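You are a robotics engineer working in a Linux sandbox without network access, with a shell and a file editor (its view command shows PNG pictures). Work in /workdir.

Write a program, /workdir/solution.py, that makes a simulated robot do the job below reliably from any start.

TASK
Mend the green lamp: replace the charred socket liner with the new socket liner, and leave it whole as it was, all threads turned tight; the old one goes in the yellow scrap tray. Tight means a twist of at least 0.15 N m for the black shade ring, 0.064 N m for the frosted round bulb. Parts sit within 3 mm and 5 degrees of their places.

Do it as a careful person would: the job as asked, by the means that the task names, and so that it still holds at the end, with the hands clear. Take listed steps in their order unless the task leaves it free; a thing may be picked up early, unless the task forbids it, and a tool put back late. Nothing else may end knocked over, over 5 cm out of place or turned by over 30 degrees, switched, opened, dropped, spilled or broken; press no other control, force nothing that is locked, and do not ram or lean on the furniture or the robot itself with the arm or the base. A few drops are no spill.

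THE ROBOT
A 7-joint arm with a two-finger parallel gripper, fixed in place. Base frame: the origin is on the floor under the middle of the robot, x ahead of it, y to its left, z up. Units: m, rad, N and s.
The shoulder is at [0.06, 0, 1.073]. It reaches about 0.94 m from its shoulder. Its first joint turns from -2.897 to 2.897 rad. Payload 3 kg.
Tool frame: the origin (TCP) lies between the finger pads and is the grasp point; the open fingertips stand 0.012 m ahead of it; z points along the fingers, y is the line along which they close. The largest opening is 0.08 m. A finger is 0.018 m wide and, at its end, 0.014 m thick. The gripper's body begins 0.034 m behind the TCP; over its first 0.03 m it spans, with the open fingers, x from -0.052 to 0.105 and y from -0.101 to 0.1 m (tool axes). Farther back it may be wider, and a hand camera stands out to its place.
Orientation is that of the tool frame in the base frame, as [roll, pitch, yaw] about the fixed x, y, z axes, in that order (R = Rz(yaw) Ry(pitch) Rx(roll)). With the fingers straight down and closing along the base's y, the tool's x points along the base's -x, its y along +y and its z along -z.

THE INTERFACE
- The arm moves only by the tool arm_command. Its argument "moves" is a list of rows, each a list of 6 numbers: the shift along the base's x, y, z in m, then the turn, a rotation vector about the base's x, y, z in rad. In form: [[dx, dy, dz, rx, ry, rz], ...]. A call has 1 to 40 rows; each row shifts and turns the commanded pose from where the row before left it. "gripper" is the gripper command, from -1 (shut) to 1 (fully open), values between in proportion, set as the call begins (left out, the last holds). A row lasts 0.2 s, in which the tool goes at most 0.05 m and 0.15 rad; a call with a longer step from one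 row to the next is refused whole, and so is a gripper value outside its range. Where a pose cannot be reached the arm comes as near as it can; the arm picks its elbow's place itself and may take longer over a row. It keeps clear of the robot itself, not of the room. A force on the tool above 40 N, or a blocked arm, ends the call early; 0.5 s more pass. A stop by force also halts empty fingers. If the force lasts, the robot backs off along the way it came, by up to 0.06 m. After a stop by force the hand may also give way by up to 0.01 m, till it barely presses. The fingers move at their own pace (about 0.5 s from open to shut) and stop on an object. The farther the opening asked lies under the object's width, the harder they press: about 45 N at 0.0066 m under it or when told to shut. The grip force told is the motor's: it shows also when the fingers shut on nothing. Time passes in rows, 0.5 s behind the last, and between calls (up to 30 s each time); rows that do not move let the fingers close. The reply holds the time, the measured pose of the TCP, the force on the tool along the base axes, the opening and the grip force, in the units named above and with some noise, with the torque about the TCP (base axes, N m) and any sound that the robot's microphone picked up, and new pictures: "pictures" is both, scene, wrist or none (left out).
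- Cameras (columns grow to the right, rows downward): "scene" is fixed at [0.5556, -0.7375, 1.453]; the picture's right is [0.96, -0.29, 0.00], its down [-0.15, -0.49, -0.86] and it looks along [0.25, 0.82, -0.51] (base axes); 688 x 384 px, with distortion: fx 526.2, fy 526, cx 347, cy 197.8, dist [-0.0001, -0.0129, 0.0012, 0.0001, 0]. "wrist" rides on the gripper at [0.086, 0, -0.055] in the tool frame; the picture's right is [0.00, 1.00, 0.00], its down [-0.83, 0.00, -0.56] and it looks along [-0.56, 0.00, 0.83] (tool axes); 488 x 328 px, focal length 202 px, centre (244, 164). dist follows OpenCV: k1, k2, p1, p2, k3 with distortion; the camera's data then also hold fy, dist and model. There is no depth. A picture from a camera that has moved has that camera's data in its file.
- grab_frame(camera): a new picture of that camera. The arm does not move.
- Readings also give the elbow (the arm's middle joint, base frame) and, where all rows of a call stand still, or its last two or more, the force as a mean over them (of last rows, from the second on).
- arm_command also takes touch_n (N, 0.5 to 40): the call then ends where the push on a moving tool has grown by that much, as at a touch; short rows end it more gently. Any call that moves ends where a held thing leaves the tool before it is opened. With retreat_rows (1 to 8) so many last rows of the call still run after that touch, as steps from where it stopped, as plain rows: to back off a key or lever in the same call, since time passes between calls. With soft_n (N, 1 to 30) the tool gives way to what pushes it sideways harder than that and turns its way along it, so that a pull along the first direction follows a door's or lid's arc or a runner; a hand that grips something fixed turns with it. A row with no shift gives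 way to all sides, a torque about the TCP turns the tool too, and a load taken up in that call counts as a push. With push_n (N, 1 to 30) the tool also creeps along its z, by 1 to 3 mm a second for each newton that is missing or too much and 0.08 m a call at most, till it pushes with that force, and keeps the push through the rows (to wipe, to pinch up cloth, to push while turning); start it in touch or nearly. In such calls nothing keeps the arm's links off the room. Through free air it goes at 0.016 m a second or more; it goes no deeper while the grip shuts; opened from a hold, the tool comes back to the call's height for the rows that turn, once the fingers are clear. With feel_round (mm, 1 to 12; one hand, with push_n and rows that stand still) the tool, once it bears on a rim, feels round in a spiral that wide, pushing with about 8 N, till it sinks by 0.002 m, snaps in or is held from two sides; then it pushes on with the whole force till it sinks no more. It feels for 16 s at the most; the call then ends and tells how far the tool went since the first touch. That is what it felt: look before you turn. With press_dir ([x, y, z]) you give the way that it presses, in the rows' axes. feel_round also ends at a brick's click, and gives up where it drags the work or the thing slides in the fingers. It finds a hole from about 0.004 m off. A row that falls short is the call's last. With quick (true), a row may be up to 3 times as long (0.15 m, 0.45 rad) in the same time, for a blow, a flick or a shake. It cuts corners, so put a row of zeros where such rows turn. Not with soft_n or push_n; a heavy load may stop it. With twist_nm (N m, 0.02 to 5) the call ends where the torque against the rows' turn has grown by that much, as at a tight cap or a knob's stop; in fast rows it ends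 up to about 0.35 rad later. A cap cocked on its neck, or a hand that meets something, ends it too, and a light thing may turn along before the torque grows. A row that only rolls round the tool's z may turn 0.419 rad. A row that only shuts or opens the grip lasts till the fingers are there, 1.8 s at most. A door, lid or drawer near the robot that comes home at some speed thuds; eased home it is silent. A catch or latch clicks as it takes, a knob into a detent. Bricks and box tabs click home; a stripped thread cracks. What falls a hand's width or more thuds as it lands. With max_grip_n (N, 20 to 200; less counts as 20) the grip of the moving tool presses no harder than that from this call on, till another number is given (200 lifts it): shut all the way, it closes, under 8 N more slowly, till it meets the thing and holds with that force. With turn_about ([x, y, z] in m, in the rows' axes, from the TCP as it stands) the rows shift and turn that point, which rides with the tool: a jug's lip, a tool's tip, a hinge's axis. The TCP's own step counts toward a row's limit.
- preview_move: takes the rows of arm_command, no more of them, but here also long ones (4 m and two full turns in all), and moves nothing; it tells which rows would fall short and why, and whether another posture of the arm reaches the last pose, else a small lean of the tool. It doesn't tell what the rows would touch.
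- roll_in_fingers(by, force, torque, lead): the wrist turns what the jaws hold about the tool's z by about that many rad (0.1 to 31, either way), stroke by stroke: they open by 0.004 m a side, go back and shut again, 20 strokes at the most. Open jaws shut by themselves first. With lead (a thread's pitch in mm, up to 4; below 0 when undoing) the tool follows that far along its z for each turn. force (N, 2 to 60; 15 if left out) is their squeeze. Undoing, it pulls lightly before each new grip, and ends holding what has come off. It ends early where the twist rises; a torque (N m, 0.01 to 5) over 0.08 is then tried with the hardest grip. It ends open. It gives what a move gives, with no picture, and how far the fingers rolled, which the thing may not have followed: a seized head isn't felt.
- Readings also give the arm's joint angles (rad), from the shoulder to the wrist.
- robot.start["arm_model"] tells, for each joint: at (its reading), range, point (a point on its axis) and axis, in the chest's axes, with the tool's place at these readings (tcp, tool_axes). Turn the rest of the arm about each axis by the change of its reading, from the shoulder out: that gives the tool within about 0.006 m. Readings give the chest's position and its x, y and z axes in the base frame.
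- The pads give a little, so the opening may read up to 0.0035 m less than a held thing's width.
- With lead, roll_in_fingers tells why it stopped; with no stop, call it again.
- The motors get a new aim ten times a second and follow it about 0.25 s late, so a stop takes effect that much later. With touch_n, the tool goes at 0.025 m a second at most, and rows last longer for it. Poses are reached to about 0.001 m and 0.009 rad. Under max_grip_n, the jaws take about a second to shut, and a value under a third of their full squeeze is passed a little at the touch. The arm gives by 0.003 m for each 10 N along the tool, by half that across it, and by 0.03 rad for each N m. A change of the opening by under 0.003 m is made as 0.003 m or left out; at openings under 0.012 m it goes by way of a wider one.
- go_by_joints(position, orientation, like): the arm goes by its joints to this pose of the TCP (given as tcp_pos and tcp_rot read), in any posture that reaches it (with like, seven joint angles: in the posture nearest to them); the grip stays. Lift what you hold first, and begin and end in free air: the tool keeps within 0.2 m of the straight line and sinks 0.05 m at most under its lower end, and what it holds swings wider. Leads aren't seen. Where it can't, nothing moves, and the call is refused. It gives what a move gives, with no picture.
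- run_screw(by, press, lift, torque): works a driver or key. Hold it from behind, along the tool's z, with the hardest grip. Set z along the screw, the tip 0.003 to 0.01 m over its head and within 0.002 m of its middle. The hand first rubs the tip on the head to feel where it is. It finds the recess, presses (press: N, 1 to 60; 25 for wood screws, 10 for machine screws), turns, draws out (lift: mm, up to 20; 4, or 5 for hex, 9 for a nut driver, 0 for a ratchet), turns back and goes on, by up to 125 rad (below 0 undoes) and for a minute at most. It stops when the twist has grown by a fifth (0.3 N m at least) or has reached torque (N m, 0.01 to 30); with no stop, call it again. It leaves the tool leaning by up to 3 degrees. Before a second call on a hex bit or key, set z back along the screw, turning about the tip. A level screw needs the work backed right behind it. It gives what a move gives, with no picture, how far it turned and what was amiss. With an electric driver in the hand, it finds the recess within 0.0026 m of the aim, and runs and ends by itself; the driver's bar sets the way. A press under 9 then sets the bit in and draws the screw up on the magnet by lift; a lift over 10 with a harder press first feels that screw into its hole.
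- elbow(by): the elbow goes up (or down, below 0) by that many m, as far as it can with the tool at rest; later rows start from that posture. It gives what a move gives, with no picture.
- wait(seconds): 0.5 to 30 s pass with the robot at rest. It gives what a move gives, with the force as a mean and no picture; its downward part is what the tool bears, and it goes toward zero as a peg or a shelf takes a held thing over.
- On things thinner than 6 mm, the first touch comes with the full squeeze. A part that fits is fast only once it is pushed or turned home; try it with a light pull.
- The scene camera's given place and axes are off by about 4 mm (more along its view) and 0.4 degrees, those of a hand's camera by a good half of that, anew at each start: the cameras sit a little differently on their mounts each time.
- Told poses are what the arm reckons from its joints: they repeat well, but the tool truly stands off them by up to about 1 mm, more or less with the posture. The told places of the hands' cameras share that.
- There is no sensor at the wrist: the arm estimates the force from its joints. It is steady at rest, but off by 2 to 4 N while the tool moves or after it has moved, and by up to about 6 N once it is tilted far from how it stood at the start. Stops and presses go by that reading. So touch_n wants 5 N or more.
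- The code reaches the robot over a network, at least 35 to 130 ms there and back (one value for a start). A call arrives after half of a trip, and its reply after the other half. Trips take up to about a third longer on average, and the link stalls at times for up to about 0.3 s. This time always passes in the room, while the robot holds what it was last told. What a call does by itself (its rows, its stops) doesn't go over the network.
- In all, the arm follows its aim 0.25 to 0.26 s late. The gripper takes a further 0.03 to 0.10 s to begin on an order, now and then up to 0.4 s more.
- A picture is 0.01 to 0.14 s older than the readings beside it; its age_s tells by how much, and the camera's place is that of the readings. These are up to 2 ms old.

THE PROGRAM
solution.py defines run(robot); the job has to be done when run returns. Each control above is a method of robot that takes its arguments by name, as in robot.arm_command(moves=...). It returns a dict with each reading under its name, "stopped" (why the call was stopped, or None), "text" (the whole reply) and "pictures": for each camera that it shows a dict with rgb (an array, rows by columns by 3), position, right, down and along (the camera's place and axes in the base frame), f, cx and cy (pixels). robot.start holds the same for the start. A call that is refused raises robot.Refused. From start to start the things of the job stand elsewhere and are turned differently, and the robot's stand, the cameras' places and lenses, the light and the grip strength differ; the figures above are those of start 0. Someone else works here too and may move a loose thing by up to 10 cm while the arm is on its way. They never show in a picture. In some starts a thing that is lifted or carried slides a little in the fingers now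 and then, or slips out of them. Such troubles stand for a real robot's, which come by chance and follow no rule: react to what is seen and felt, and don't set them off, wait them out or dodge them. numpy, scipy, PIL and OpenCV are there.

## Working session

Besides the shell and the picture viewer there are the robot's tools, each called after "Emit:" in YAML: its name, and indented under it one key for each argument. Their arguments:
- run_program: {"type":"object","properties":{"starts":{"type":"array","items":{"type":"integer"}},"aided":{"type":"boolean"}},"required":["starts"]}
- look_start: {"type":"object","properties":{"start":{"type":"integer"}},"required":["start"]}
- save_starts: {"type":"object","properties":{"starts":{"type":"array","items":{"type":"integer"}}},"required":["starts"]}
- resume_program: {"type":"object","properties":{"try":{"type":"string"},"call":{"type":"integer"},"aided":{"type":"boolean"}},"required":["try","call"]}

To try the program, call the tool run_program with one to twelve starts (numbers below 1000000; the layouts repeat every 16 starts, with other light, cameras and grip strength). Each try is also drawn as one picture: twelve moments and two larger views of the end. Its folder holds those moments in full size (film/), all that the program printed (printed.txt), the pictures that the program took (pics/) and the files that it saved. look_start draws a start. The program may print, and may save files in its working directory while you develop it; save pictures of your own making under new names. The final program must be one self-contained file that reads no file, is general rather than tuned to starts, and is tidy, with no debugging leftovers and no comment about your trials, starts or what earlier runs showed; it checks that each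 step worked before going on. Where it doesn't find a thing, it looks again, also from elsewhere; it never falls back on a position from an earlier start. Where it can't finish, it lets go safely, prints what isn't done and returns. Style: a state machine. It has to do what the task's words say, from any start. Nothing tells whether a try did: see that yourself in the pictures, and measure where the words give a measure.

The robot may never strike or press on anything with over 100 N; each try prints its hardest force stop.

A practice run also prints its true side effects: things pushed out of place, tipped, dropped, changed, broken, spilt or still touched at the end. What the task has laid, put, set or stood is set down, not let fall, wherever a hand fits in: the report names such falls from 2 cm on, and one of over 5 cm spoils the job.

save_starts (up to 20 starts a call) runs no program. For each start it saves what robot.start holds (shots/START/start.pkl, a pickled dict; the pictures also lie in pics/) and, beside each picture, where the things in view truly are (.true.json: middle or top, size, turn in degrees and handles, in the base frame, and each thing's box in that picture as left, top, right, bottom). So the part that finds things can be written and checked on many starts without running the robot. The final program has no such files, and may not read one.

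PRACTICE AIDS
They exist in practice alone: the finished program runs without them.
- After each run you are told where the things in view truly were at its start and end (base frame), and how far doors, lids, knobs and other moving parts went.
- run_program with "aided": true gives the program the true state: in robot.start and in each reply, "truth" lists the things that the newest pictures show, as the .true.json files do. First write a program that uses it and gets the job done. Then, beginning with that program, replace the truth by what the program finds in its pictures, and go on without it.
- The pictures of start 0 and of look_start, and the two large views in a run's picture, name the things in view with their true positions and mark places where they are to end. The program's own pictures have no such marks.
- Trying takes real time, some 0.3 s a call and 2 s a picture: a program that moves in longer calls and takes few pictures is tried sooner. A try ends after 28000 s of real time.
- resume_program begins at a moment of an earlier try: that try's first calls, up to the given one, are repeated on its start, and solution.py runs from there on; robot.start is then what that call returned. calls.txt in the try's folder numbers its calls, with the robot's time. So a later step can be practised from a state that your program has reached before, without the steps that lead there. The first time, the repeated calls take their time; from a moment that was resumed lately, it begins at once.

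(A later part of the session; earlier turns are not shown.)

```bash
cd /workdir; ls; ls dev src; cat dev/build.sh; wc -l src/*.py; awk 'length > 120 {print FILENAME": "FNR": "length}' src/*.py
```

```text
dev
pics
runs
shots
solution.py
src
start0
dev:
ba.py
build.sh
dbg.py
drops.py
e1.py
e10.py
e11.py
e12.py
e13.py
e14.py
e15.py
e16.py
e17.py
e18.py
e19.py
e2.py
e20.py
e21.py
e22.py
e23.py
e24.py
e25.py
e26.py
e27.py
e28.py
e29.py
e3.py
e30.py
e31.py
e32.py
e33.py
e34.py
e35.py
e36.py
e37.py
e38.py
e39.py
e4.py
e40.py
e41.py
e42.py
e43.py
e44.py
e45.py
e5.py
e6.py
e7.py
e8.py
e9.py
ed.py
fault.py
faults.json
final_v1.py
hook.py
lib.py
m_scene0.png
m_scene1.png
m_wrist0.png
m_wrist1.png
mk.sh
mk2.sh
mont.py
mounts.pkl
pk.py
queue.json
rep.py
resume.py
src_bak1
src_bak2
src_bak3
src_bak4
t1.py
t2.py
t3.py
tile.py
v.png
v1.py
v10.py
v10b.py
v11.py
v12.py
v13.py
v14.py
v15.py
v16.py
v17.py
v18.py
v19.py
v2.png
v2.py
v20.py
v21.py
v22.py
v23.py
v24.py
v25.py
v26.py
v27.py
v28.py
v29.py
v3.py
v30.py
v31.py
v32.py
v33.py
v4.py
v5.py
v6.py
v7.py
v8.py
v9.py
vis.py
vlib.py

src:
a_head.py
b_shapes.py
b_vision.py
c_arm.py
d_bench.py
e_plan.py
f_job.py
#!/bin/sh
# build.sh [extra files...]
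cd /workdir && cat src/a_head.py src/b_vision.py src/b_shapes.py src/c_arm.py src/d_bench.py src/e_plan.py src/f_job.py "$@" > solution.py && python -c "import ast;ast.parse(open('solution.py').read())" && wc -l solution.py
  109 src/a_head.py
   23 src/b_shapes.py
  213 src/b_vision.py
  156 src/c_arm.py
  299 src/d_bench.py
  147 src/e_plan.py
  426 src/f_job.py
 1373 total
src/e_plan.py: 76: 121
```

```bash
cd /workdir; cat src/a_head.py src/b_vision.py
```

```text
"""Mend the green lamp: take it apart, swap the charred socket liner for the new one, build it up again.

The dome is parked on the board and the bulb in its wooden block. The brass shell, the shade and the ring
come off and go back as one piece, called "shade" here. All parts are round, so they are found by fitting
their outlines to the wrist camera's pictures. Lengths are in m, those of the outlines in mm.
"""
from collections import Counter
from contextlib import suppress
from enum import Enum
from functools import lru_cache
from itertools import product

import cv2
import numpy as np
from scipy.spatial.transform import Rotation

UP = np.array([0.0, 0.0, 1.0])
FLAT = np.array([1.0, 1.0, 0.0])
FINGERS_DOWN = np.diag([-1.0, 1.0, -1.0])


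class Setback(Exception):
    """A step did not work out; the state machine looks again and repeats it."""


class NoGrip(Setback):
    """A part is out of reach or hemmed in."""


# ---------------------------------------------------------------- geometry

def unit(v):
    v = np.asarray(v, float)
    return v / np.maximum(np.linalg.norm(v, axis=-1, keepdims=True), 1e-12)


def heading(angle):
    return np.array([np.cos(angle), np.sin(angle), 0.0])


def wrap(angle):
    return (angle + np.pi) % (2 * np.pi) - np.pi


def apart(a, b):
    """Distance on the level."""
    return np.linalg.norm(np.asarray(a)[..., :2] - np.asarray(b)[..., :2], axis=-1)


def square_grid(middle, spread, step):
    ticks = step * np.arange(-int(spread / step), int(spread / step) + 1)
    return middle + np.stack(np.meshgrid(ticks, ticks, [0.0]), -1)[:, :, 0]


def pose(point, yaw, tilt=0.0, roll=0.0):
    """Hand pose. The wrist camera looks along yaw; tilt swings the fingertips that way, roll to its left."""
    return np.array([point[0], point[1], point[2], yaw, tilt, roll], float)


def frame(hand):
    return Rotation.from_euler("ZYX", [hand[3], -hand[4], hand[5]]).as_matrix() @ FINGERS_DOWN


def attitude(axis, yaw, tilt):
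    """Yaw, tilt and roll of a hand that is tilted by that much against an axis, with its pads parallel to it."""
    x, y, z = axis @ heading(yaw), axis @ heading(yaw + np.pi / 2), axis[2]
    tilt += np.arctan2(-x, z)
    return yaw, tilt, np.arctan2(-y, z * np.cos(tilt) - x * np.sin(tilt))


def carried(points, hand):
    return hand[:3] + points @ frame(hand).T


def raised(hand, distance, way=UP):
    return hand + np.r_[distance * way, 0.0, 0.0, 0.0]


def at_height(hand, z, way=UP):
    return raised(hand, (z - hand[2]) / way[2], way)


class Place:
    """Where a round part is: the middle of its lower end and the direction of its axis.
    `open_side` is the direction from which the fingers get to it."""

    def __init__(self, foot, axis=UP):
        self.foot = np.array(foot, float)
        self.axis = unit(axis)
        side = unit(np.cross(self.axis, [1.0, 0, 0] if abs(self.axis[0]) < 0.9 else [0, 1.0, 0]))
        self.axes = np.array([side, np.cross(self.axis, side), self.axis])
        self.lean = np.arccos(np.clip(self.axis[2], -1, 1))
        self.upright, self.lying = self.lean < 0.06, self.lean > 1.1
        self.open_side = UP if self.upright or self.lying else self.axis

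    def along(self, distance):
        return self.foot + distance * self.axis

    def local(self, points):
        return (points - self.foot) @ self.axes.T

    def spread(self, points):
        return self.foot + points @ self.axes

    def seen_from(self, hand):
        return Place((self.foot - hand[:3]) @ frame(hand), self.axis @ frame(hand))

    def carried_by(self, hand):
        return Place(carried(self.foot, hand), frame(hand) @ self.axis)


class Shape:
    """A body of revolution. `section` runs outward, up and inward again as (radius, height).
    `rims` are circles that show as edges: (radius, height, 1 if brighter inside or -1 if outside)."""

    AROUND = np.linspace(0, 2 * np.pi, 121)
    CELL = 0.00025
    MARGIN = 0.03

    def __init__(self, section, rims=()):
        self.section = np.array(section, float) / 1000
        self.rims = np.array(rims, float).reshape(-1, 3) / [1000, 1000, 1]
        self.radius, self.height = self.section.max(axis=0)
        skin = []
        for a, b in zip(self.section[:-1], self.section[1:]):
            normal = unit([b[1] - a[1], a[0] - b[0]])
            skin += [np.r_[point, normal] for point in np.linspace(a, b, int(np.linalg.norm(b - a) / 0.0015) + 2)]
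        skin = np.array(skin)
        self.surface = np.concatenate([self.spun(skin[:, :2]), self.spun(skin[:, 2:])], -1)
        self.points = self.surface[::5, ::6, :3].reshape(-1, 3)
        size = (np.array([self.height + 2 * self.MARGIN, self.radius + self.MARGIN]) / self.CELL).astype(int)
        solid = np.zeros(size, np.uint8)
        cv2.fillPoly(solid, [np.round((self.section + [0, self.MARGIN]) / self.CELL).astype(np.int32)], 1)
        self.field = self.CELL * (cv2.distanceTransform(1 - solid, cv2.DIST_L2, 5)
                                  - cv2.distanceTransform(solid, cv2.DIST_L2, 5))

    def spun(self, profile):
        r, z = profile[:, :1], profile[:, 1:2]
        return np.stack([r * np.cos(self.AROUND), r * np.sin(self.AROUND), z + 0 * self.AROUND], -1)

    def distance(self, points):
        """From the body to points in its own frame; below 0 inside."""
        column = np.minimum(np.hypot(points[..., 0], points[..., 1]) / self.CELL + 0.5, self.field.shape[1] - 1)
        row = np.clip((points[..., 2] + self.MARGIN) / self.CELL + 0.5, 0, self.field.shape[0] - 1)
        return self.field[row.astype(int), column.astype(int)]

    def hides(self, place, points, eye):
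        """Which of the points lie behind this body, seen from the eye."""
        points, bound = place.local(points), np.hypot(self.radius, self.height / 2)
        rays = unit(place.local(eye) - points)
        to_middle = UP * self.height / 2 - points
        nearest = (to_middle * rays).sum(axis=1)
        hidden = (to_middle ** 2).sum(axis=1) - nearest ** 2 < bound ** 2
        steps = np.maximum(nearest[hidden, None] + np.arange(-bound, bound, 0.001), 0.0015)
        probes = points[hidden, None] + rays[hidden, None] * steps[..., None]
        hidden[hidden] = (self.distance(probes) < -1.2 * self.CELL).any(axis=1)
        return hidden

    def edges(self, place, view, spacing=2.5):
        """Points of the outlines and rims in sight, their normals across the line of sight, their signs."""
        eye = place.local(view.position)
        ring = self.spun(self.rims).reshape(-1, 3)
        outward = unit(np.cross(np.cross(UP, ring), eye - ring)) * np.sign(eye[2] - ring[:, 2:])
        found = [np.c_[ring, outward, np.repeat(self.rims[:, 2], len(self.AROUND))]]
        facing = ((eye - self.surface[..., :3]) * self.surface[..., 3:]).sum(-1)
        for a, b in ((np.s_[:-1], np.s_[1:]), (np.s_[:, :-1], np.s_[:, 1:])):
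            flips = facing[a] * facing[b] < 0
            share = (facing[a][flips] / (facing[a][flips] - facing[b][flips]))[:, None]
            found.append(np.c_[self.surface[a][flips] * (1 - share) + self.surface[b][flips] * share, 0 * share])
        found = np.vstack(found)
        points = place.spread(found[:, :3])
        pixels = view.project(points)[0]
        keep = np.flatnonzero(view.sees(pixels))
        keep = keep[~self.hides(place, points[keep], view.position)]
        keep = keep[np.unique((pixels[keep] / spacing).astype(int) @ [4096, 1], return_index=True)[1]]
        for shape, where in view.blockers:
            keep = keep[~shape.hides(where, points[keep], view.position)]
        return points[keep], unit(found[keep, 3:6]) @ place.axes, found[keep, 6]


# ---------------------------------------------------------------- pictures

class View:
    """A picture with its camera, and what is known to stand in the way in it."""

    def __init__(self, picture, mount=np.zeros(6)):
        self.f = picture["f"]
        self.centre = np.array([picture["cx"], picture["cy"]]) - 0.5
        self.told = np.array(picture["position"]), unit([picture[k] for k in ("right", "down", "along")])
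        self.remount(mount)
        self.rgb = cv2.GaussianBlur(picture["rgb"].astype(np.float32), (0, 0), 0.6)
        self.soft = cv2.GaussianBlur(self.rgb, (0, 0), 1.0)
        self.slopes = [cv2.Sobel(self.soft, cv2.CV_32F, dx, 1 - dx) / 8 for dx in (1, 0)]
        self.clear = np.zeros(self.rgb.shape[:2], np.uint8)
        self.clear[3:-12, 3:-3] = 1
        self.blockers = []

    def remount(self, mount):
        """Correct the told camera by a shift and a turn in its own axes."""
        position, axes = self.told
        self.position = position + mount[:3] @ axes
        self.axes = Rotation.from_rotvec(mount[3:]).as_matrix().T @ axes

    def blank(self, mask, points):
        """Clear the mask within the outline of these points."""
        cv2.fillConvexPoly(mask, cv2.convexHull(self.project(points)[0].clip(-9999, 9999).astype(np.int32)), 0)

    def project(self, points):
        local = (points - self.position) @ self.axes.T
        depth = np.maximum(local[..., 2], 1e-3)
        return local[..., :2] * (self.f / depth)[..., None] + self.centre, depth

    def ray(self, pixel):
        return unit(np.r_[(np.asarray(pixel) - self.centre) / self.f, 1.0] @ self.axes)

    def on_level(self, pixel, z):
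        ray = self.ray(pixel)
        return self.position + ray * (z - self.position[2]) / ray[2]

    @staticmethod
    def pick(image, pixels):
        grid = np.clip(pixels, -9, 2000).astype(np.float32).reshape(-1, pixels.shape[-2], 2)
        return cv2.remap(image, grid, None, cv2.INTER_LINEAR).reshape(pixels.shape[:-1] + image.shape[2:])

    def sees(self, pixels):
        return self.pick(self.clear, pixels) > 0

    def shows(self, mask, points):
        """Whether the picture's mask is set where these points lie."""
        return self.pick(mask.astype(np.uint8) * self.clear, self.project(points)[0]) > 0

    def colour(self, points):
        return np.median(self.pick(self.rgb, self.project(points)[0]), axis=0)

    def blueness(self, against=0):
        """Blue against red (0) or green (1), counted from that of the bluest things in sight."""
        ratio = np.log((self.soft[..., 2] + 6) / (self.soft[..., against] + 6))
        return ratio - np.clip(np.percentile(ratio, 99), 0.2 - 0.2 * against, 0.7)

    def blue(self):
        return (self.blueness() > -0.28) & (self.blueness(1) > -0.22)

    def yellow(self):
        return self.blueness(1) < -0.9

    def pale(self):
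        """What stands before the board, is brighter than it and has no strong colour."""
        blue, brightness = self.blue(), self.soft.sum(axis=-1)
        mask = np.zeros_like(self.clear)
        if blue.any():
            cv2.fillConvexPoly(mask, cv2.convexHull(largest_patch(blue)), 1)
            mask &= ~blue & ~self.yellow() & (brightness > np.median(brightness[blue]))
        return mask


def largest_patch(mask):
    """The outline of the largest patch in a mask, or None."""
    patches = cv2.findContours(mask.astype(np.uint8), cv2.RETR_EXTERNAL, cv2.CHAIN_APPROX_NONE)[0]
    return max(patches, key=cv2.contourArea) if patches else None


def sweep(shape, view, guess, spread, rise=0.0):
    """The best match among places up to `spread` aside of the guess and `rise` above or below it."""
    points, normals, signs = shape.edges(guess, view, spacing=3.5)
    if len(points) < 8:
        return guess, 0.0
    step = max(1.5 * np.linalg.norm(guess.along(shape.height / 2) - view.position) / view.f, spread / 20)
    levels = step * np.arange(-int(rise / step), int(rise / step) + 1)
    shifts = np.vstack([square_grid(z * UP, spread, step).reshape(-1, 3) for z in levels])
    across = unit(normals @ view.axes[:2].T)
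    scores = []
    for some in np.array_split(shifts, len(shifts) // 2000 + 1):
        gx, gy = (view.pick(slope, view.project(points + some[:, None])[0]) for slope in view.slopes)
        change = gx * across[:, :1] + gy * across[:, 1:]
        askew = np.linalg.norm(gx * across[:, 1:] - gy * across[:, :1], axis=-1)
        strength = np.linalg.norm(change, axis=-1) * (change.sum(-1) * signs <= 0)
        scores.append((np.maximum(strength - 1.5 * askew, 0) / (strength + 4)).sum(axis=1) / (len(points) + 4))
    scores = np.concatenate(scores)
    return Place(guess.foot + shifts[np.argmax(scores)], guess.axis), scores.max()


def edge_misses(view, edges, window):
    """For each edge point: how many pixels farther out the picture has its edge, and how strong that is."""
    points, normals, signs = edges
    across = unit(normals @ view.axes[:2].T)
    offsets = np.arange(-window - 1, window + 1.25, 0.5)
    line = view.project(points)[0][:, None] + across[:, None] * offsets[:, None]
    beside = across[:, None, ::-1] * [1, -1]
    colours = sum(view.pick(view.rgb, line + k * beside) for k in (-1, 0, 1)) / 3
    change = colours[:, 2:] - colours[:, :-2]
    strength = np.linalg.norm(change, axis=-1) * (change.sum(-1) * signs[:, None] <= 0)
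    before, here, after = strength[:, :-2], strength[:, 1:-1], strength[:, 2:]
    peaks = np.where((here >= before) & (here > after), here, 0)
    best = np.argmax(np.sqrt(peaks) * np.exp(-0.5 * (offsets[2:-2] / window) ** 2), axis=1)
    before, here, after, peak = (x[np.arange(len(best)), best] for x in (before, here, after, peaks))
    return offsets[2:-2][best] + 0.25 * (after - before) / np.maximum(2 * here - before - after, 1e-3), peak


def fit(shape, view, guess, height, lean=None):
    """Pull the shape onto the picture's edges; the guess may be off by about that height and lean.
    Returns the place and the share of the shape's edges that the picture bears out."""
    lean = lean or (0.01 if guess.upright else 0.1)
    loose = np.array([0.01, 0.01, height, lean, lean, 0.3])
    place, support = guess, 0.0
    for window in (3.0, 3.0, 2.5, 2.0, 1.5, 1.5):
        points, normals, _ = edges = shape.edges(place, view)
        if len(points) < 10:
            return guess, 0.0
        misses, strength = edge_misses(view, edges, window)
        weights = strength ** 2 / (strength ** 2 + 5 ** 2)
        middle = place.along(shape.height / 2)
        scale = view.f / view.project(points)[1] / np.linalg.norm(normals @ view.axes[:2].T, axis=1)
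        rows = np.c_[normals, np.cross(points - middle, normals)] * scale[:, None]
        off = np.r_[middle - guess.along(shape.height / 2), np.cross(guess.axis, place.axis)]
        change = np.zeros(6)
        for _ in range(4):
            weighted = rows.T * weights / (1 + ((misses - rows @ change) / (0.5 * window)) ** 2) ** 2
            change = np.linalg.solve(weighted @ rows + np.diag(loose ** -2), weighted @ misses - off / loose ** 2)
        support = np.mean(weights * (np.abs(misses - rows @ change) < 0.7))
        axis = Rotation.from_rotvec(change[3:]).apply(place.axis)
        place = Place(middle + change[:3] - axis * shape.height / 2, axis)
    return place, support
```

```bash
cd /workdir; cat src/b_shapes.py src/c_arm.py src/e_plan.py
```

```text
# ---------------------------------------------------------------- the things

DOME = Shape([(0, 0), (54, 0), (54, 7.5), (62, 7.5), (62.1, 10.2), (61.4, 19.8), (59, 29.4), (55.2, 38), (50.5, 45.5),
              (44.4, 52.6), (36.6, 59), (28.5, 63.9), (18.7, 67.4), (11.5, 69.9), (11, 71.1), (5.9, 73.6), (6, 78.1),
              (10.9, 82.3), (11.8, 90.3), (8.9, 94.3), (0, 94.4)])
BULB = Shape([(0, 0), (2.9, 0), (6.8, 3.8), (6.7, 21.6), (7.8, 22.6), (9.6, 26.9), (13, 33), (16.7, 38)]
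             + [(22.55 * np.cos(a), 53.3 + 22.55 * np.sin(a)) for a in np.radians(np.arange(-30, 91, 10))])
LINER = Shape([(11.3, 0), (14.2, 0), (14.3, 35.3), (11.3, 34.6), (11.3, 0)], rims=[(11.3, 34.6, -1)])
SHADE = Shape([(12, 0), (20, 0), (20, 11), (47, 13), (55.7, 22.5), (62, 25.2), (61.6, 40.7), (60.2, 40.2),
               (58, 28), (48, 17), (17.5, 15), (18, 36.4), (16.3, 39.2), (11.8, 39.3), (12, 0)],
              rims=[(61.6, 40.7, 1), (60.2, 40.2, -1), (11.8, 39.3, -1)])
BASE = Shape([(0, 0), (57.3, 0), (57.7, 10.6), (54.6, 16.8), (12, 22), (6.6, 26), (6.6, 41), (16.9, 44.7),
              (19.1, 54.6), (11.1, 54.4), (11, 87.5), (7.2, 87.4), (7.2, 72), (0, 72)], rims=[(7.2, 87.4, -1)])
HOLE = Shape([(7.5, 17.9), (7.6, 18)], rims=[(7.5, 18, -1)])
BLOCK = Shape([(7.5, 0), (21, 0), (21, 18), (7.5, 18), (7.5, 0)])
TRAY = Shape([(0, 0), (56, 0), (56, 22), (38, 22), (38, 4), (0, 4)])
FINGER_OUTLINE = np.array([[x, y, z] for x in (-0.009, 0.009) for y, z in
                           ((0.001, 0.013), (0.015, 0.013), (0.001, -0.012), (0.006, -0.04), (0.04, -0.04))])
TRAY_HALF, TRAY_FLOOR = np.array([0.049, 0.041]), 0.004
IN_SIGHT = 0.45  # the share of a thing that has to show before anything is concluded from a picture
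LIKELY, SURE = 0.42, 0.65  # shares of its outline that the picture bears out


# ---------------------------------------------------------------- the arm

class Arm:
    """Moves the tool to absolute poses and keeps track of what has been commanded."""

    def __init__(self, robot):
        self.robot = robot
        model = robot.start["arm_model"]
        points = np.array(model["point"])
        self.shoulder = np.array(robot.start["chest position"]) + points[1] @ np.array(robot.start["chest axes"])
        self.stretch = np.linalg.norm(points[3] - points[1]) + np.linalg.norm(points[4] - points[3])
        to_tcp = np.array(model["tcp"]) - points[5]
        self.hand_length = to_tcp @ unit(model["axis"][6])
        self.wrist_offset = np.sqrt(to_tcp @ to_tcp - self.hand_length ** 2)
        self.heard = ""
        self.read(robot.start)
        self.aim = self.at.copy()

    def read(self, reply):
        self.reply = reply
        turn = Rotation.from_euler("xyz", reply["tcp_rot"]).as_matrix() @ FINGERS_DOWN
        yaw, pitch, roll = Rotation.from_matrix(turn).as_euler("ZYX")
        joints = reply["joint angles"]
        rough = self.bearing(reply["tcp_pos"]) - joints[6]
        self.at = pose(reply["tcp_pos"], rough + wrap(yaw - rough), -pitch, roll)
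        self.width = reply["gripper_width"]
        self.force = np.array(reply["ft_force"])
        self.stopped = reply.get("stopped") or ""
        self.heard += " ".join(line for line in reply["text"].split("\n") if line.startswith("heard"))

    def bearing(self, point):
        return np.arctan2(point[1] - self.shoulder[1], point[0] - self.shoulder[0])

    def slack(self, p):
        """How much the arm could still stretch at this pose; below 0 it is out of reach."""
        along = frame(p)[:, 2]
        flange = p[:3] - self.hand_length * along
        inward = self.shoulder - flange
        wrist = flange + self.wrist_offset * unit(inward - along * (inward @ along))
        return self.stretch - 0.003 - np.linalg.norm(wrist - self.shoulder)

    def within_reach(self, p):
        p = p.copy()
        p[:3] += min(1.1 * self.slack(p), 0) * heading(self.bearing(p))
        return p

    def usable_yaws(self, point, yaws):
        """Those of the headings that the last joint allows, counted within its range."""
        middle = self.bearing(point) + 0.75
        off = wrap(np.asarray(yaws) - middle)
        return middle + off[np.abs(off) < 2.4]

    def move(self, *targets, step=0.035, turn=0.13, rest=1, **options):
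        """Go through the poses on straight lines. Returns why the motion stopped early, or ''."""
        rows, ends, here = [], [], self.aim
        for target in targets:
            change = target - here
            spin_only = np.abs(change[[0, 1, 2, 4, 5]]).max() < 1e-9 and np.abs(here[4:]).max() < 1e-9
            limit = 0.4 if spin_only and turn >= 0.13 else turn
            count = max(np.linalg.norm(change[:3]) / step, np.abs(change[3:]).sum() / limit, 1)
            for share in np.linspace(0, 1, int(np.ceil(count)) + 1)[1:]:
                last = ends[-1] if ends else self.aim
                ends.append(here + share * change)
                spin = Rotation.from_matrix(frame(ends[-1]) @ frame(last).T).as_rotvec()
                rows.append([float(x) for x in np.round(np.r_[ends[-1][:3] - last[:3], spin], 7)])
            here = target
        rows += [[0.0] * 6] * rest
        ends += [here] * rest
        for first in range(0, len(rows), 40):
            start, end = self.aim, ends[min(first + 40, len(rows)) - 1]
            self.read(self.robot.arm_command(moves=rows[first:first + 40], **options))
            self.aim = end.copy()
            if self.stopped:
                self.aim = self.at.copy()
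                if "row's line" in self.stopped and len(targets) == 1:
                    line = end - start
                    self.aim = start + line * ((self.at - start)[:3] @ line[:3]) / max(line[:3] @ line[:3], 1e-12)
                break
        return self.stopped

    def go(self, *targets, **options):
        """A move through free air, which must arrive."""
        for _ in range(3):
            if self.move(*targets, **options):
                raise Setback("a move was stopped: " + self.stopped)
            miss = self.at - targets[-1]
            if np.linalg.norm(miss[:3]) < 0.0015 and np.abs(miss[3:]).max() < 0.013:
                return
            self.aim = self.at.copy()
            targets = targets[-1:]
        if np.linalg.norm(miss[:3]) > 0.004:
            raise Setback("the arm does not reach its aim")

    def open(self, width, **options):
        self.move(self.aim, gripper=float(width / 0.04 - 1), **options)

    def shut(self, force, **options):
        self.move(self.aim, gripper=-1.0, max_grip_n=force, **options)
        return self.width

    def lower(self, z, way=UP):
        """Go down along that line until something bears the hand. Returns False if it got to z without that."""
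        stop = None
        while self.move(at_height(self.aim, z, way), step=0.005, rest=0, touch_n=7.0):
            if "force on the tool changed" not in self.stopped:
                raise Setback("lowering was stopped: " + self.stopped)
            if stop is not None and stop - self.at[2] < 0.001:
                return True
            stop = self.at[2]
        return False

    def press(self, force):
        """Push down in small steps until something snaps home or that force is reached, then ease off."""
        self.heard, unloaded = "", self.force[2]
        for _ in range(20):
            if self.move(raised(self.aim, -0.0015), rest=2) or "snap" in self.heard or self.force[2] - unloaded > force:
                break
        self.move(at_height(self.aim, self.at[2]))

    def turn_to_stop(self, most):
        """Turn clockwise in small steps until the torque at rest stands well out of its estimate's wavering."""
        for _ in range(int(most / 0.02)):
            self.move(pose(self.aim, self.aim[3] - 0.02), rest=2)
            if self.reply["moment"][2] > 0.36:
                self.move(pose(self.aim, self.at[3]))
                return True
        return False

    def roll(self, **options):
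        self.read(self.robot.roll_in_fingers(**options))
        self.aim = self.at.copy()
        return self.stopped


def box_points(x, y, z, gap=0.008):
    """Points on the walls and the front face of a box in the tool frame."""
    axes = [np.linspace(a, b, int(np.ceil((b - a) / gap)) + 1) for a, b in (x, y, z)]
    grid = np.stack(np.meshgrid(*axes, indexing="ij"), -1).reshape(-1, 3)
    return grid[np.isin(grid[:, 0], x) | np.isin(grid[:, 1], y) | (grid[:, 2] == z[1])]


HAND_BODY = np.vstack([box_points((-0.022, 0.022), (-0.101, 0.101), (-0.045, -0.034), 0.012),
                       box_points((-0.03, 0.03), (-0.102, 0.102), (-0.1, -0.056), 0.015),
                       box_points((-0.054, -0.03), (-0.019, 0.019), (-0.08, -0.042), 0.014),
                       box_points((0.03, 0.07), (-0.008, 0.008), (-0.09, -0.062), 0.016),
                       box_points((0.07, 0.107), (-0.016, 0.016), (-0.08, -0.045), 0.014),
                       box_points((-0.06, 0.06), (-0.06, 0.06), (-0.28, -0.12), 0.03)])


@lru_cache
def hand_points(width):
    finger = np.vstack([box_points((-0.009, 0.009), (width / 2, width / 2 + 0.014), (-0.008, 0.012)),
                        box_points((-0.011, 0.011), (width / 2, width / 2 + 0.031), (-0.034, -0.016), 0.012)])
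    return np.vstack([HAND_BODY, finger, finger * [1, -1, 1]])


# ---------------------------------------------------------------- where the hand goes

HOVER = 0.055


class Planner:
    """Chooses places and hand poses that are within reach and leave room to the things round about."""

    YAWS = np.linspace(-np.pi, np.pi, 48, endpoint=False)

    def __init__(self, arm, bench):
        self.arm, self.bench = arm, bench

    def option(self, part, opening, pivot, aim, lean, way=UP):
        """The cost and the pose that bring `pivot` (tool frame) to the aim, leant outward if the reach needs it."""
        off = self.arm.bearing(aim) - aim[3]
        for angle in np.arange(0, lean + 0.01, 0.02):
            hand = aim + pose(np.zeros(3), 0.0, angle * np.cos(off), angle * np.sin(off))
            hand[:3] -= frame(hand) @ pivot
            slack = min(self.arm.slack(hand), self.arm.slack(raised(hand, HOVER, way)))
            if slack > 0.001:
                points = carried(hand_points(opening), hand)
                points = np.vstack([points + back * way for back in (0, 0.02, 0.04)])
                gaps = np.array(self.bench.gaps(points, part) + self.bench.wall_gaps(points))
                if gaps.min() < 0:
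                    break
                crowding = (np.maximum(0.015 - gaps, 0) ** 2).sum() / 0.005 ** 2
                turn = abs(aim[3] - self.arm.aim[3])
                turning = 0.05 * (abs(off) + turn) + 0.5 * (turn > 0.05 and apart(hand, self.arm.aim) < 0.02)
                steep = max(abs(aim[4]) - 0.7, 0)
                return crowding + turning + 3 * (angle + steep) + 20 * max(0.01 - slack, 0), hand
        return np.inf, None

    def options(self, part, opening, pivot, aims, lean, way=UP):
        options = [self.option(part, opening, pivot, aim, lean, way) for aim in aims]
        return [(cost, hand) for cost, hand in options if hand is not None]

    def releases(self, part, grip, target, lean):
        """Ways to stand the gripped part upright on the target.
        Scrap that was lying is laid in the tray, with the fingers opening along its length."""
        top, pivot, point, yaws = grip.axis, grip.foot, target.foot, self.YAWS
        if part.leeway:
            top = unit(np.cross(grip.axis, np.cross(grip.axis, UP)))
            pivot, point = grip.along(LINER.height / 2), target.along(LINER.radius)
            yaws = yaws[np.abs(np.sin(yaws - self.bench.tray_yaw)) < 0.5]
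        x, y, z = FINGERS_DOWN @ top
        tilt, roll = (angle * (abs(angle) > 0.025) for angle in (np.arctan2(x, np.hypot(y, z)), np.arctan2(y, z)))
        yaws = self.arm.usable_yaws(point, yaws) if abs(roll) < 0.5 and abs(tilt) < 1.3 else []
        return self.options(part, part.opening, pivot, [pose(point, yaw, tilt, roll) for yaw in yaws], lean)

    def release(self, part, target, lean):
        options = self.releases(part, self.bench.grip, target, lean)
        if not options:
            raise Setback(f"there is no way to set the {part.name} down")
        return min(options, key=lambda x: x[0] + 0.5 * abs(wrap(part.spin + x[1][3])))[1]

    def holds(self, part, place):
        """Where and with which headings of the hand a part can be gripped, the least awkward first."""
        along = np.arctan2(place.axis[1], place.axis[0])
        if part.leeway:
            return sorted(((2 * abs(np.sin(2 * turn)) + abs(np.sin(turn)), place.along(LINER.height / 2) + 0.007 * UP,
                            [along + turn]) for turn in self.YAWS[::2]), key=lambda x: x[0])
        shifts = (0.0, 0.008, -0.009) if part.shape is LINER and not part.seated else (0.0,)
        higher = 0.004 if place.lying else 0.0 if place.upright else 0.002
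        return [(6 * (shift != 0), place.along(part.grip + shift) + higher * UP, yaws)
                for shift in shifts for yaws in ([[along], [along + np.pi]] if place.lying else [self.YAWS])]

    def grip(self, part, target, lean, most_tilt):
        """The pose to grip a part in, such that it can be set on the target afterwards.
        As a last resort, the hand is tilted farther to reach a part that stands loose."""
        place, best = Place(part.place.foot) if part.place.upright else part.place, (np.inf, None)
        way, slant = place.open_side, 0.26 if place.lying else 0.04
        most_tilt = 0.7 if place.lying else most_tilt if place.upright else 0.3
        tilts = sorted(np.arange(-most_tilt, most_tilt + 0.01 + 0.5 * (place.upright and not part.seated), 0.1), key=abs)
        for (awkward, point, yaws), tilt in product(self.holds(part, place), tilts):
            awkward += abs(tilt) + 0.3 * (tilt < -0.01) + 40 * (tilt > most_tilt + 0.01)
            if awkward >= best[0]:
                continue
            aims = [pose(point, *attitude(way, yaw, tilt)) for yaw in self.arm.usable_yaws(point, yaws)]
            grips = self.options(part, part.opening + part.leeway, np.zeros(3), aims, slant, way)
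            releases = self.releases(part, place.seen_from(aims[0]), target, lean) if grips else []
            for (cost, hand), (more, end) in product(grips, releases):
                total = awkward + cost + more + 0.5 * abs(wrap(part.spin + end[3] - hand[3]))
                best = min(best, (total, hand), key=lambda x: x[0])
        if best[1] is None:
            raise NoGrip(f"there is no way to grip the {part.name}")
        return best[1]

    def spots(self, part, footing):
        """Bare places for a part on the side of the lamp away from the tray, with their costs."""
        bench, board, radius = self.bench, self.bench.board, part.shape.radius
        spots = board.grid(0.01)
        spots = spots[((spots - bench.base.place.foot) @ bench.tray_side() < -radius)
                      & (board.inside_by(spots) > footing) & (board.local(spots)[:, 1] < board.half[1] - 0.085)]
        tilt = np.arccos(-bench.grip.axis[2].clip(-1, 1)) if bench.held is part else 0.8 * part.tilt
        upright, tilted = (np.array([self.arm.slack(pose(spot + part.grip * UP, self.arm.bearing(spot), angle))
                                     for spot in spots]) for angle in (0.0, tilt))
        to_lamp = apart(spots, bench.base.place.foot) - radius - SHADE.radius
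        to_liner = apart(spots, bench.new.place.foot) - radius - LINER.radius
        costs = (pinch(to_lamp, 0.025) + pinch(to_liner, 0.045) + 2 * to_lamp + 10 * np.maximum(0.01 - upright, 0)
                 + 20 * overlap(spots, bench.base.place.foot, bench.new.place.foot, radius + LINER.radius))
        usable = (tilted > 0.005) & (apart(spots[:, None], bench.clutter).min(axis=1, initial=1) > radius + 0.004)
        return spots[usable], costs[usable]

    def parking(self, part):
        """Where to park the dome or the shade. The dome's place leaves room for the shade, and a free way to it."""
        dome, shade, lamp = self.bench.dome, self.bench.shade, self.bench.base.place.foot
        domes, dome_costs = self.spots(dome, 0.04) if part is dome else (dome.place.foot[None], np.zeros(1))
        shades, shade_costs = self.spots(shade, 0.028)
        between = apart(domes[:, None], shades) - DOME.radius - SHADE.radius
        costs = (dome_costs[:, None] + shade_costs + pinch(between, 0.025)
                 + 30 * overlap(domes[:, None], lamp, shades, DOME.radius + SHADE.radius)
                 + 20 * overlap(self.bench.new.place.foot, lamp, shades, LINER.radius + SHADE.radius))
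        if not np.isfinite(costs).any():
            raise Setback(f"there is no room to park the {part.name}")
        for_dome, for_shade = np.unravel_index(np.argmin(costs), costs.shape)
        return Place(domes[for_dome] if part is dome else shades[for_shade])

    def way(self, target, opening):
        """Up, across and down to the target, no higher than the things in between ask."""
        start, bench = self.arm.aim, self.bench
        load = hand_points(opening)
        if bench.held:
            load = np.vstack([load, bench.grip.spread(bench.held.shape.points)])
        count = int(apart(start, target) / 0.01 + abs(start[3] - target[3]) / 0.15) + 2
        for z in max(start[2], target[2]) + np.arange(0, 0.2, 0.01):
            straight = np.linspace(at_height(start, z), at_height(target, z), count)
            across = np.array([self.arm.within_reach(hand) for hand in straight])
            if all(min(bench.gaps(carried(load, hand), bench.held)) > 0.018 for hand in across):
                break
        bends = apart(across, straight) > 0.001
        bends[[0, -1]] = z > np.array([start[2], target[2]]) + 0.002
        return [*across[bends], target]


def pinch(gap, wanted):
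    """The cost of a gap that is narrower than wanted."""
    return np.where(gap > 0.008, (np.maximum(wanted - gap, 0) / 0.01) ** 2, np.inf)


def overlap(points, start, end, reach):
    """By how much something that is carried from start to end would pass over things at these points."""
    line = (end - start) * FLAT
    share = ((points - start) * line).sum(axis=-1, keepdims=True) / (line ** 2).sum(axis=-1, keepdims=True)
    return np.maximum(reach - apart(points, start + share.clip(0, 1) * line), 0)
```

```bash
cd /workdir; cat src/d_bench.py
```

```text
# ---------------------------------------------------------------- what is where

class Thing:
    """`seat`: the height of its foot in the lamp. `grip`: the height of the fingers over its foot. `width`: what
    they then read. `opening` and `force`: how they come and squeeze. `tilt`: the most the hand may be tilted.
    `leeway`: how much wider they have to be for lying scrap, which is taken any way round.
    `proof`: the support that a search has to find; the shade's thin rim blurs from afar."""

    def __init__(self, name, shape, seat=None, grip=0.0, width=0.0, opening=0.0, force=200, tilt=0.0, outline=None):
        self.name, self.shape, self.outline, self.seat = name, shape, outline or shape, seat
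        self.grip, self.width, self.opening, self.force, self.tilt = grip, width, opening, force, tilt
        self.place = None
        self.play = 0.0003 if outline else 0.005
        self.proof = 0.5 if shape is SHADE else SURE
        self.seated, self.lost, self.confirmed = False, True, False
        self.spin = self.leeway = 0.0


class Rectangle:
    """The smallest level rectangle round some points. Its second axis is the short one, away from the robot."""

    def __init__(self, points):
        middle, size, angle = cv2.minAreaRect(points[:, :2].astype(np.float32))
        self.middle = np.r_[middle, points[0, 2]]
        self.half = np.sort(size)[::-1] / 2
        across = heading(np.radians(angle + 90 * (size[0] > size[1])))
        across *= np.sign(across @ self.middle)
        self.axes = np.array([np.cross(across, UP), across])
        self.yaw = np.arctan2(across[1], across[0])

    def local(self, points):
        return (points - self.middle) @ self.axes.T

    def inside_by(self, points):
        return (self.half - np.abs(self.local(points))).min(axis=-1)

    def grid(self, step, beyond=0.0):
        along, across = (np.linspace(-x, x, int(2 * x / step) + 2) for x in self.half + beyond)
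        return self.middle + np.stack(np.meshgrid(along, across), -1).reshape(-1, 2) @ self.axes


def rectangle_of(mask, grid):
    patch = largest_patch(mask)
    return None if patch is None else Rectangle(grid[patch[:, 0, 1], patch[:, 0, 0]])


def board_in(view, level):
    """The blue board as one picture shows it, if it lay at that level."""
    grid = square_grid(view.position * FLAT + level * UP, 2.0, 0.008)
    board = rectangle_of(view.shows(view.blue(), grid), grid)
    return board if board and board.half.prod() > 0.01 else None


def dome_in(view):
    """The dome is the largest bright round patch over the board."""
    _, radius, _, pixel = cv2.minMaxLoc(cv2.distanceTransform(view.pale(), cv2.DIST_L2, 5))
    best = None, 0.0
    for size in (0.048, 0.054, 0.06):
        guess = Place(view.position + view.ray(pixel) * view.f * size / max(radius, 1) - 0.022 * UP)
        found = fit(DOME, view, sweep(DOME, view, guess, 0.025, 0.012)[0], 0.02, 0.002)
        best = max(best, found, key=lambda x: x[1])
    return best[0] if best[1] > SURE else None


def calibrate(views, dome):
    """The camera's true mount and the dome's true place, from views of it with the hand turned in many ways."""
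    mount, loose = np.zeros(6), np.array([0.002, 0.002, 0.004, 0.004, 0.004, 0.004])
    for spread in (0.015, 0.004):
        rows, sides = [np.c_[np.zeros((6, 3)), np.diag(1 / loose)]], [-mount / loose]
        for view in views:
            view.remount(mount)
            place, support = fit(DOME, view, sweep(DOME, view, dome, spread, spread)[0], 0.02, 0.002)
            if support > SURE:
                middle = place.along(0.035)
                rows.append(np.c_[np.eye(3), -view.axes.T, -np.cross(view.axes, middle - view.position).T] / 0.0004)
                sides.append(middle / 0.0004)
        if len(rows) <= len(views):
            raise Setback("the dome does not show well from all sides")
        solution = np.linalg.lstsq(np.vstack(rows), np.concatenate(sides), rcond=None)[0]
        dome, mount = Place(solution[:3] - 0.035 * UP), mount + solution[3:]
    for view in views:
        view.remount(mount)
    return mount, dome


class Bench:
    """What the robot knows of the board and the things on it."""

    TILE = 0.06

    def __init__(self, dome, views):
        self.base = Thing("lamp", BASE, 0.0)
        self.dome = Thing("dome", DOME, 0.087, 0.087, 0.0228, 0.05, tilt=0.6)
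        self.bulb = Thing("bulb", BULB, 0.072, 0.0533, 0.0435, 0.062, force=25)
        self.shade = Thing("shade", SHADE, 0.054, 0.03, 0.049, 0.06, tilt=0.1)
        self.old = Thing("charred liner", LINER, 0.054, 0.022, 0.028, 0.036, force=20, tilt=0.6)
        self.new = Thing("new liner", LINER, 0.054, 0.022, 0.028, 0.04, force=20, tilt=0.6)
        self.tray = Thing("scrap tray", TRAY)
        self.block = Thing("bulb block", BLOCK, outline=HOLE)
        self.things = [self.base, self.dome, self.bulb, self.shade, self.old, self.tray, self.block, self.new]
        self.held, self.grip = None, None
        self.base.place = Place(dome.foot - self.dome.seat * UP)
        self.level = self.base.place.foot[2]
        for part in (self.base, self.dome, self.bulb, self.shade, self.old):
            part.place, part.seated, part.lost = self.seat(part), True, False
        grid = square_grid(self.base.place.foot, 0.6, 0.004)
        blue = np.any([view.shows(view.blue(), grid) for view in views], axis=0)
        self.board = rectangle_of(blue, grid)
        self.tray_yaw = self.board.yaw
        self.clutter = grid[~blue & (self.board.inside_by(grid) > 0.012)]

    def seat(self, part, over=0.0):
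        return Place(self.base.place.along(part.seat + over))

    def stand_in(self, thing):
        """What to look for to find a thing: for a part of the lamp, the one that shows best."""
        return next(part for part in (self.dome, self.shade, self.base) if part.seated) if thing.seated else thing

    def next_on_lamp(self, thing):
        """Whether the lamp is built up just to where this thing goes."""
        layers = ((), (self.old, self.new), (self.shade,), (self.bulb,), (self.dome,), ())
        return thing in layers[sum(part.seated for part in self.things)]

    def scrapped(self):
        middle = self.old.place.along(LINER.height / 2)
        return apart(middle, self.tray.place.foot) < 0.045 and middle[2] < self.level + 0.031

    def bodies(self, *without):
        return [(thing.shape, thing.place) for thing in self.things if not thing.lost and thing not in without]

    def tray_side(self):
        return self.board.axes[0] * np.sign((self.tray.place.foot - self.base.place.foot) @ self.board.axes[0])

    def gaps(self, points, *without):
        """From the points to each thing."""
        return [shape.distance(place.local(points)).min() for shape, place in self.bodies(*without)]

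    def wall_gaps(self, points):
        """From the points to the board, and to what stands behind it and beyond its end with the tray."""
        offsets = points - self.board.middle
        return [offsets[:, 2].min() + 0.006, self.board.half[1] + 0.03 - (offsets @ self.board.axes[1]).max(),
                self.board.half[0] + 0.025 - (offsets @ self.tray_side()).max()]

    def pick_up(self, part, grip, hand):
        self.held, self.grip = part, grip
        part.seated = part.confirmed = False
        part.spin -= hand[3]

    def release(self, hand):
        """Note the held part as let go; it rights itself unless it lies."""
        part, place, self.held = self.held, self.grip.carried_by(hand), None
        part.place = place if place.lying else Place(place.foot)
        part.spin += hand[3]

    def settle(self, thing, place):
        """Note a thing's new place; a part of the lamp takes the whole lamp along."""
        thing.lost = False
        if not thing.seated:
            thing.place, thing.leeway = place, 0.016 * (thing is self.old and place.lying)
            return
        shift = (place.foot - self.base.place.foot) * FLAT
        for part in self.things:
            if part.seated:
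                part.place = Place(part.place.foot + shift)

    def in_sight(self, thing, place, view):
        """Those points of a thing at this place that nothing else hides, and their share."""
        points = place.spread(thing.outline.points)
        shown = view.sees(view.project(points)[0])
        for shape, where in self.bodies(thing):
            shown &= ~shape.hides(where, points, view.position)
        return points[shown], shown.mean()

    def match(self, thing, view, guess, spread, rise=0.0, height=0.005):
        view.blockers = self.bodies(thing)
        place = sweep(thing.outline, view, guess, spread, rise)[0]
        return fit(thing.outline, view, place, height)

    def measure_grip(self, view, hand):
        """How the held part sits in the fingers: it may have slid down, or swung about the pads."""
        part, expected = self.held, self.grip.carried_by(hand)
        view.blockers, tries = [], []
        for angle in 0.06 * np.arange(-6, 7):
            swing = Rotation.from_rotvec(angle * frame(hand)[:, 1])
            guess = Place(hand[:3] + swing.apply(expected.foot - hand[:3]), swing.apply(expected.axis))
            place, score = sweep(part.shape, view, guess, 0.002, 0.02)
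            tries.append((score - 0.5 * abs(angle), place))
        place, support = fit(part.shape, view, max(tries, key=lambda x: x[0])[1], 0.01, 0.01)
        if support > LIKELY and not part.leeway:
            self.grip = place.seen_from(hand)
        part.place = self.grip.carried_by(hand)

    def follow(self, thing, view, exactly=False):
        """Correct a thing's place by a picture. False if it should show there and does not."""
        if self.in_sight(thing, thing.place, view)[1] < IN_SIGHT:
            return True
        if thing is self.tray:
            place = self.tray_in(view)
            if place is None:
                return False
        else:
            place, support = self.match(thing, view, thing.place, 0.012, height=0.002 if thing.seated else thing.play)
            if support < (SURE if thing is self.dome else LIKELY):
                return False
        if exactly or apart(place.foot, thing.place.foot) > 0.006:
            self.settle(thing, place)
        return True

    def height_in_lamp(self, part, view, least=LIKELY):
        """How far a part on the lamp's axis stands over its seat, or None if it does not show there."""
        place, support = self.match(part, view, self.seat(part, 0.004), 0.0, 0.012)
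        share = self.in_sight(part, place, view)[1]
        if share < IN_SIGHT or support < least or apart(place.foot, self.base.place.foot) > 0.004:
            return None
        over = place.foot[2] - self.level - part.seat
        part.place, part.lost = self.seat(part, over), False
        return over

    def tray_in(self, view):
        grid, yellow = square_grid(self.board.middle, 0.4, 0.0015), view.yellow()
        tray = rectangle_of(view.shows(yellow, grid + 0.002 * UP) & view.shows(yellow, grid + 0.021 * UP), grid)
        if tray is None or np.abs(tray.half - TRAY_HALF).max() > 0.004:
            return None
        self.tray_yaw = tray.yaw
        return Place(tray.middle)

    def looks_like(self, thing, place, view):
        """The charred liner is dark and all else is light. No part is blue, and only the shade has much brass."""
        points, share = self.in_sight(thing, place, view)
        if share < IN_SIGHT:
            return False
        blue, yellow = view.blue(), view.yellow()
        if not blue.any() or view.shows(blue | yellow, points).mean() > (0.5 if thing is self.shade else 0.3):
            return False
        red = np.percentile(view.pick(view.rgb, view.project(points[~view.shows(yellow, points)])[0])[:, 0], 80)
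        return (red < 0.65 * np.median(view.soft[blue, 2])) == (thing is self.old)

    def guesses(self, thing, view, lying):
        """Places all over the board. A liner's ends are alike, so the nearer end of a lying one counts as its top."""
        stances = [Place(thing.seat * UP if thing.seated else np.zeros(3))]
        if lying:
            stances = [Place(LINER.radius * UP, heading(self.board.yaw + np.pi * (0.5 + k / 8))) for k in range(8)]
        points = [*self.board.grid(self.TILE, 0.02)]
        if thing is self.old and not self.tray.lost:
            points.append(self.tray.place.along(TRAY_FLOOR))
        places = [Place(point + stance.foot, stance.axis) for point in points for stance in stances]
        return places + (self.tumbled(view) if thing is self.shade and not thing.seated else [])

    def tumbled(self, view):
        """Places for a shade that leans on something, or on top of the lamp. It shows as a stray pale patch."""
        pale = view.pale()
        for part in (self.dome, self.bulb):
            if not part.lost:
                view.blank(pale, part.place.spread(part.shape.points))
        patch, places = largest_patch(pale), []
        if patch is None:
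            return places
        pixel = cv2.minEnclosingCircle(patch)[0]
        for x, y, _ in square_grid(np.zeros(3), 0.81, 0.16).reshape(-1, 3):
            if np.hypot(x, y) < 0.85:
                stance = Place(np.zeros(3), [x, y, np.sqrt(1 - x * x - y * y)])
                top = stance.along(SHADE.height)
                resting = view.on_level(pixel, self.level + top[2] - stance.spread(SHADE.points)[:, 2].min())
                perched = view.on_level(pixel, self.level + top[2] + BASE.height - 0.003)
                places.append(Place(resting - top, stance.axis))
                if apart(perched - top, self.base.place.foot) < 0.04:
                    places.append(Place(perched - top, stance.axis))
        return places

    def scan(self, thing, view, lying):
        """The best place for a thing in a whole picture, with its support.
        Much looks a little like a lying liner, so that needs more support, and room of its own."""
        if thing is self.tray:
            place = self.tray_in(view)
            return place, float(place is not None)
        view.blockers = self.bodies(*(part for part in self.things if part.seated and thing.seated))
        hits = [sweep(thing.outline, view, guess, 0.55 * self.TILE) for guess in self.guesses(thing, view, lying)]
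        best = None, thing.proof + 0.1 * lying
        for guess, _ in sorted(hits, key=lambda x: -x[1])[:8]:
            place, support = fit(thing.outline, view, guess, thing.play)
            crowded = lying and min(self.gaps(place.spread(thing.shape.points), self.tray)) < -0.004
            if support > best[1] and not crowded and self.looks_like(thing, place, view):
                best = place, support
        return best if best[0] else (None, 0.0)

    def find(self, thing, views):
        """Look for a lost thing in these pictures: back on the lamp, or anywhere on the board."""
        if self.next_on_lamp(thing) and thing.shape is not LINER:
            thing.seated = any(self.height_in_lamp(thing, view, thing.proof) is not None for view in views)
            if thing.seated:
                return True
        for lying in (False, True) if thing.shape is LINER else (False,):
            place, _ = max((self.scan(thing, view, lying) for view in views), key=lambda x: x[1])
            if place:
                self.settle(thing, place)
                return True
        return False
```

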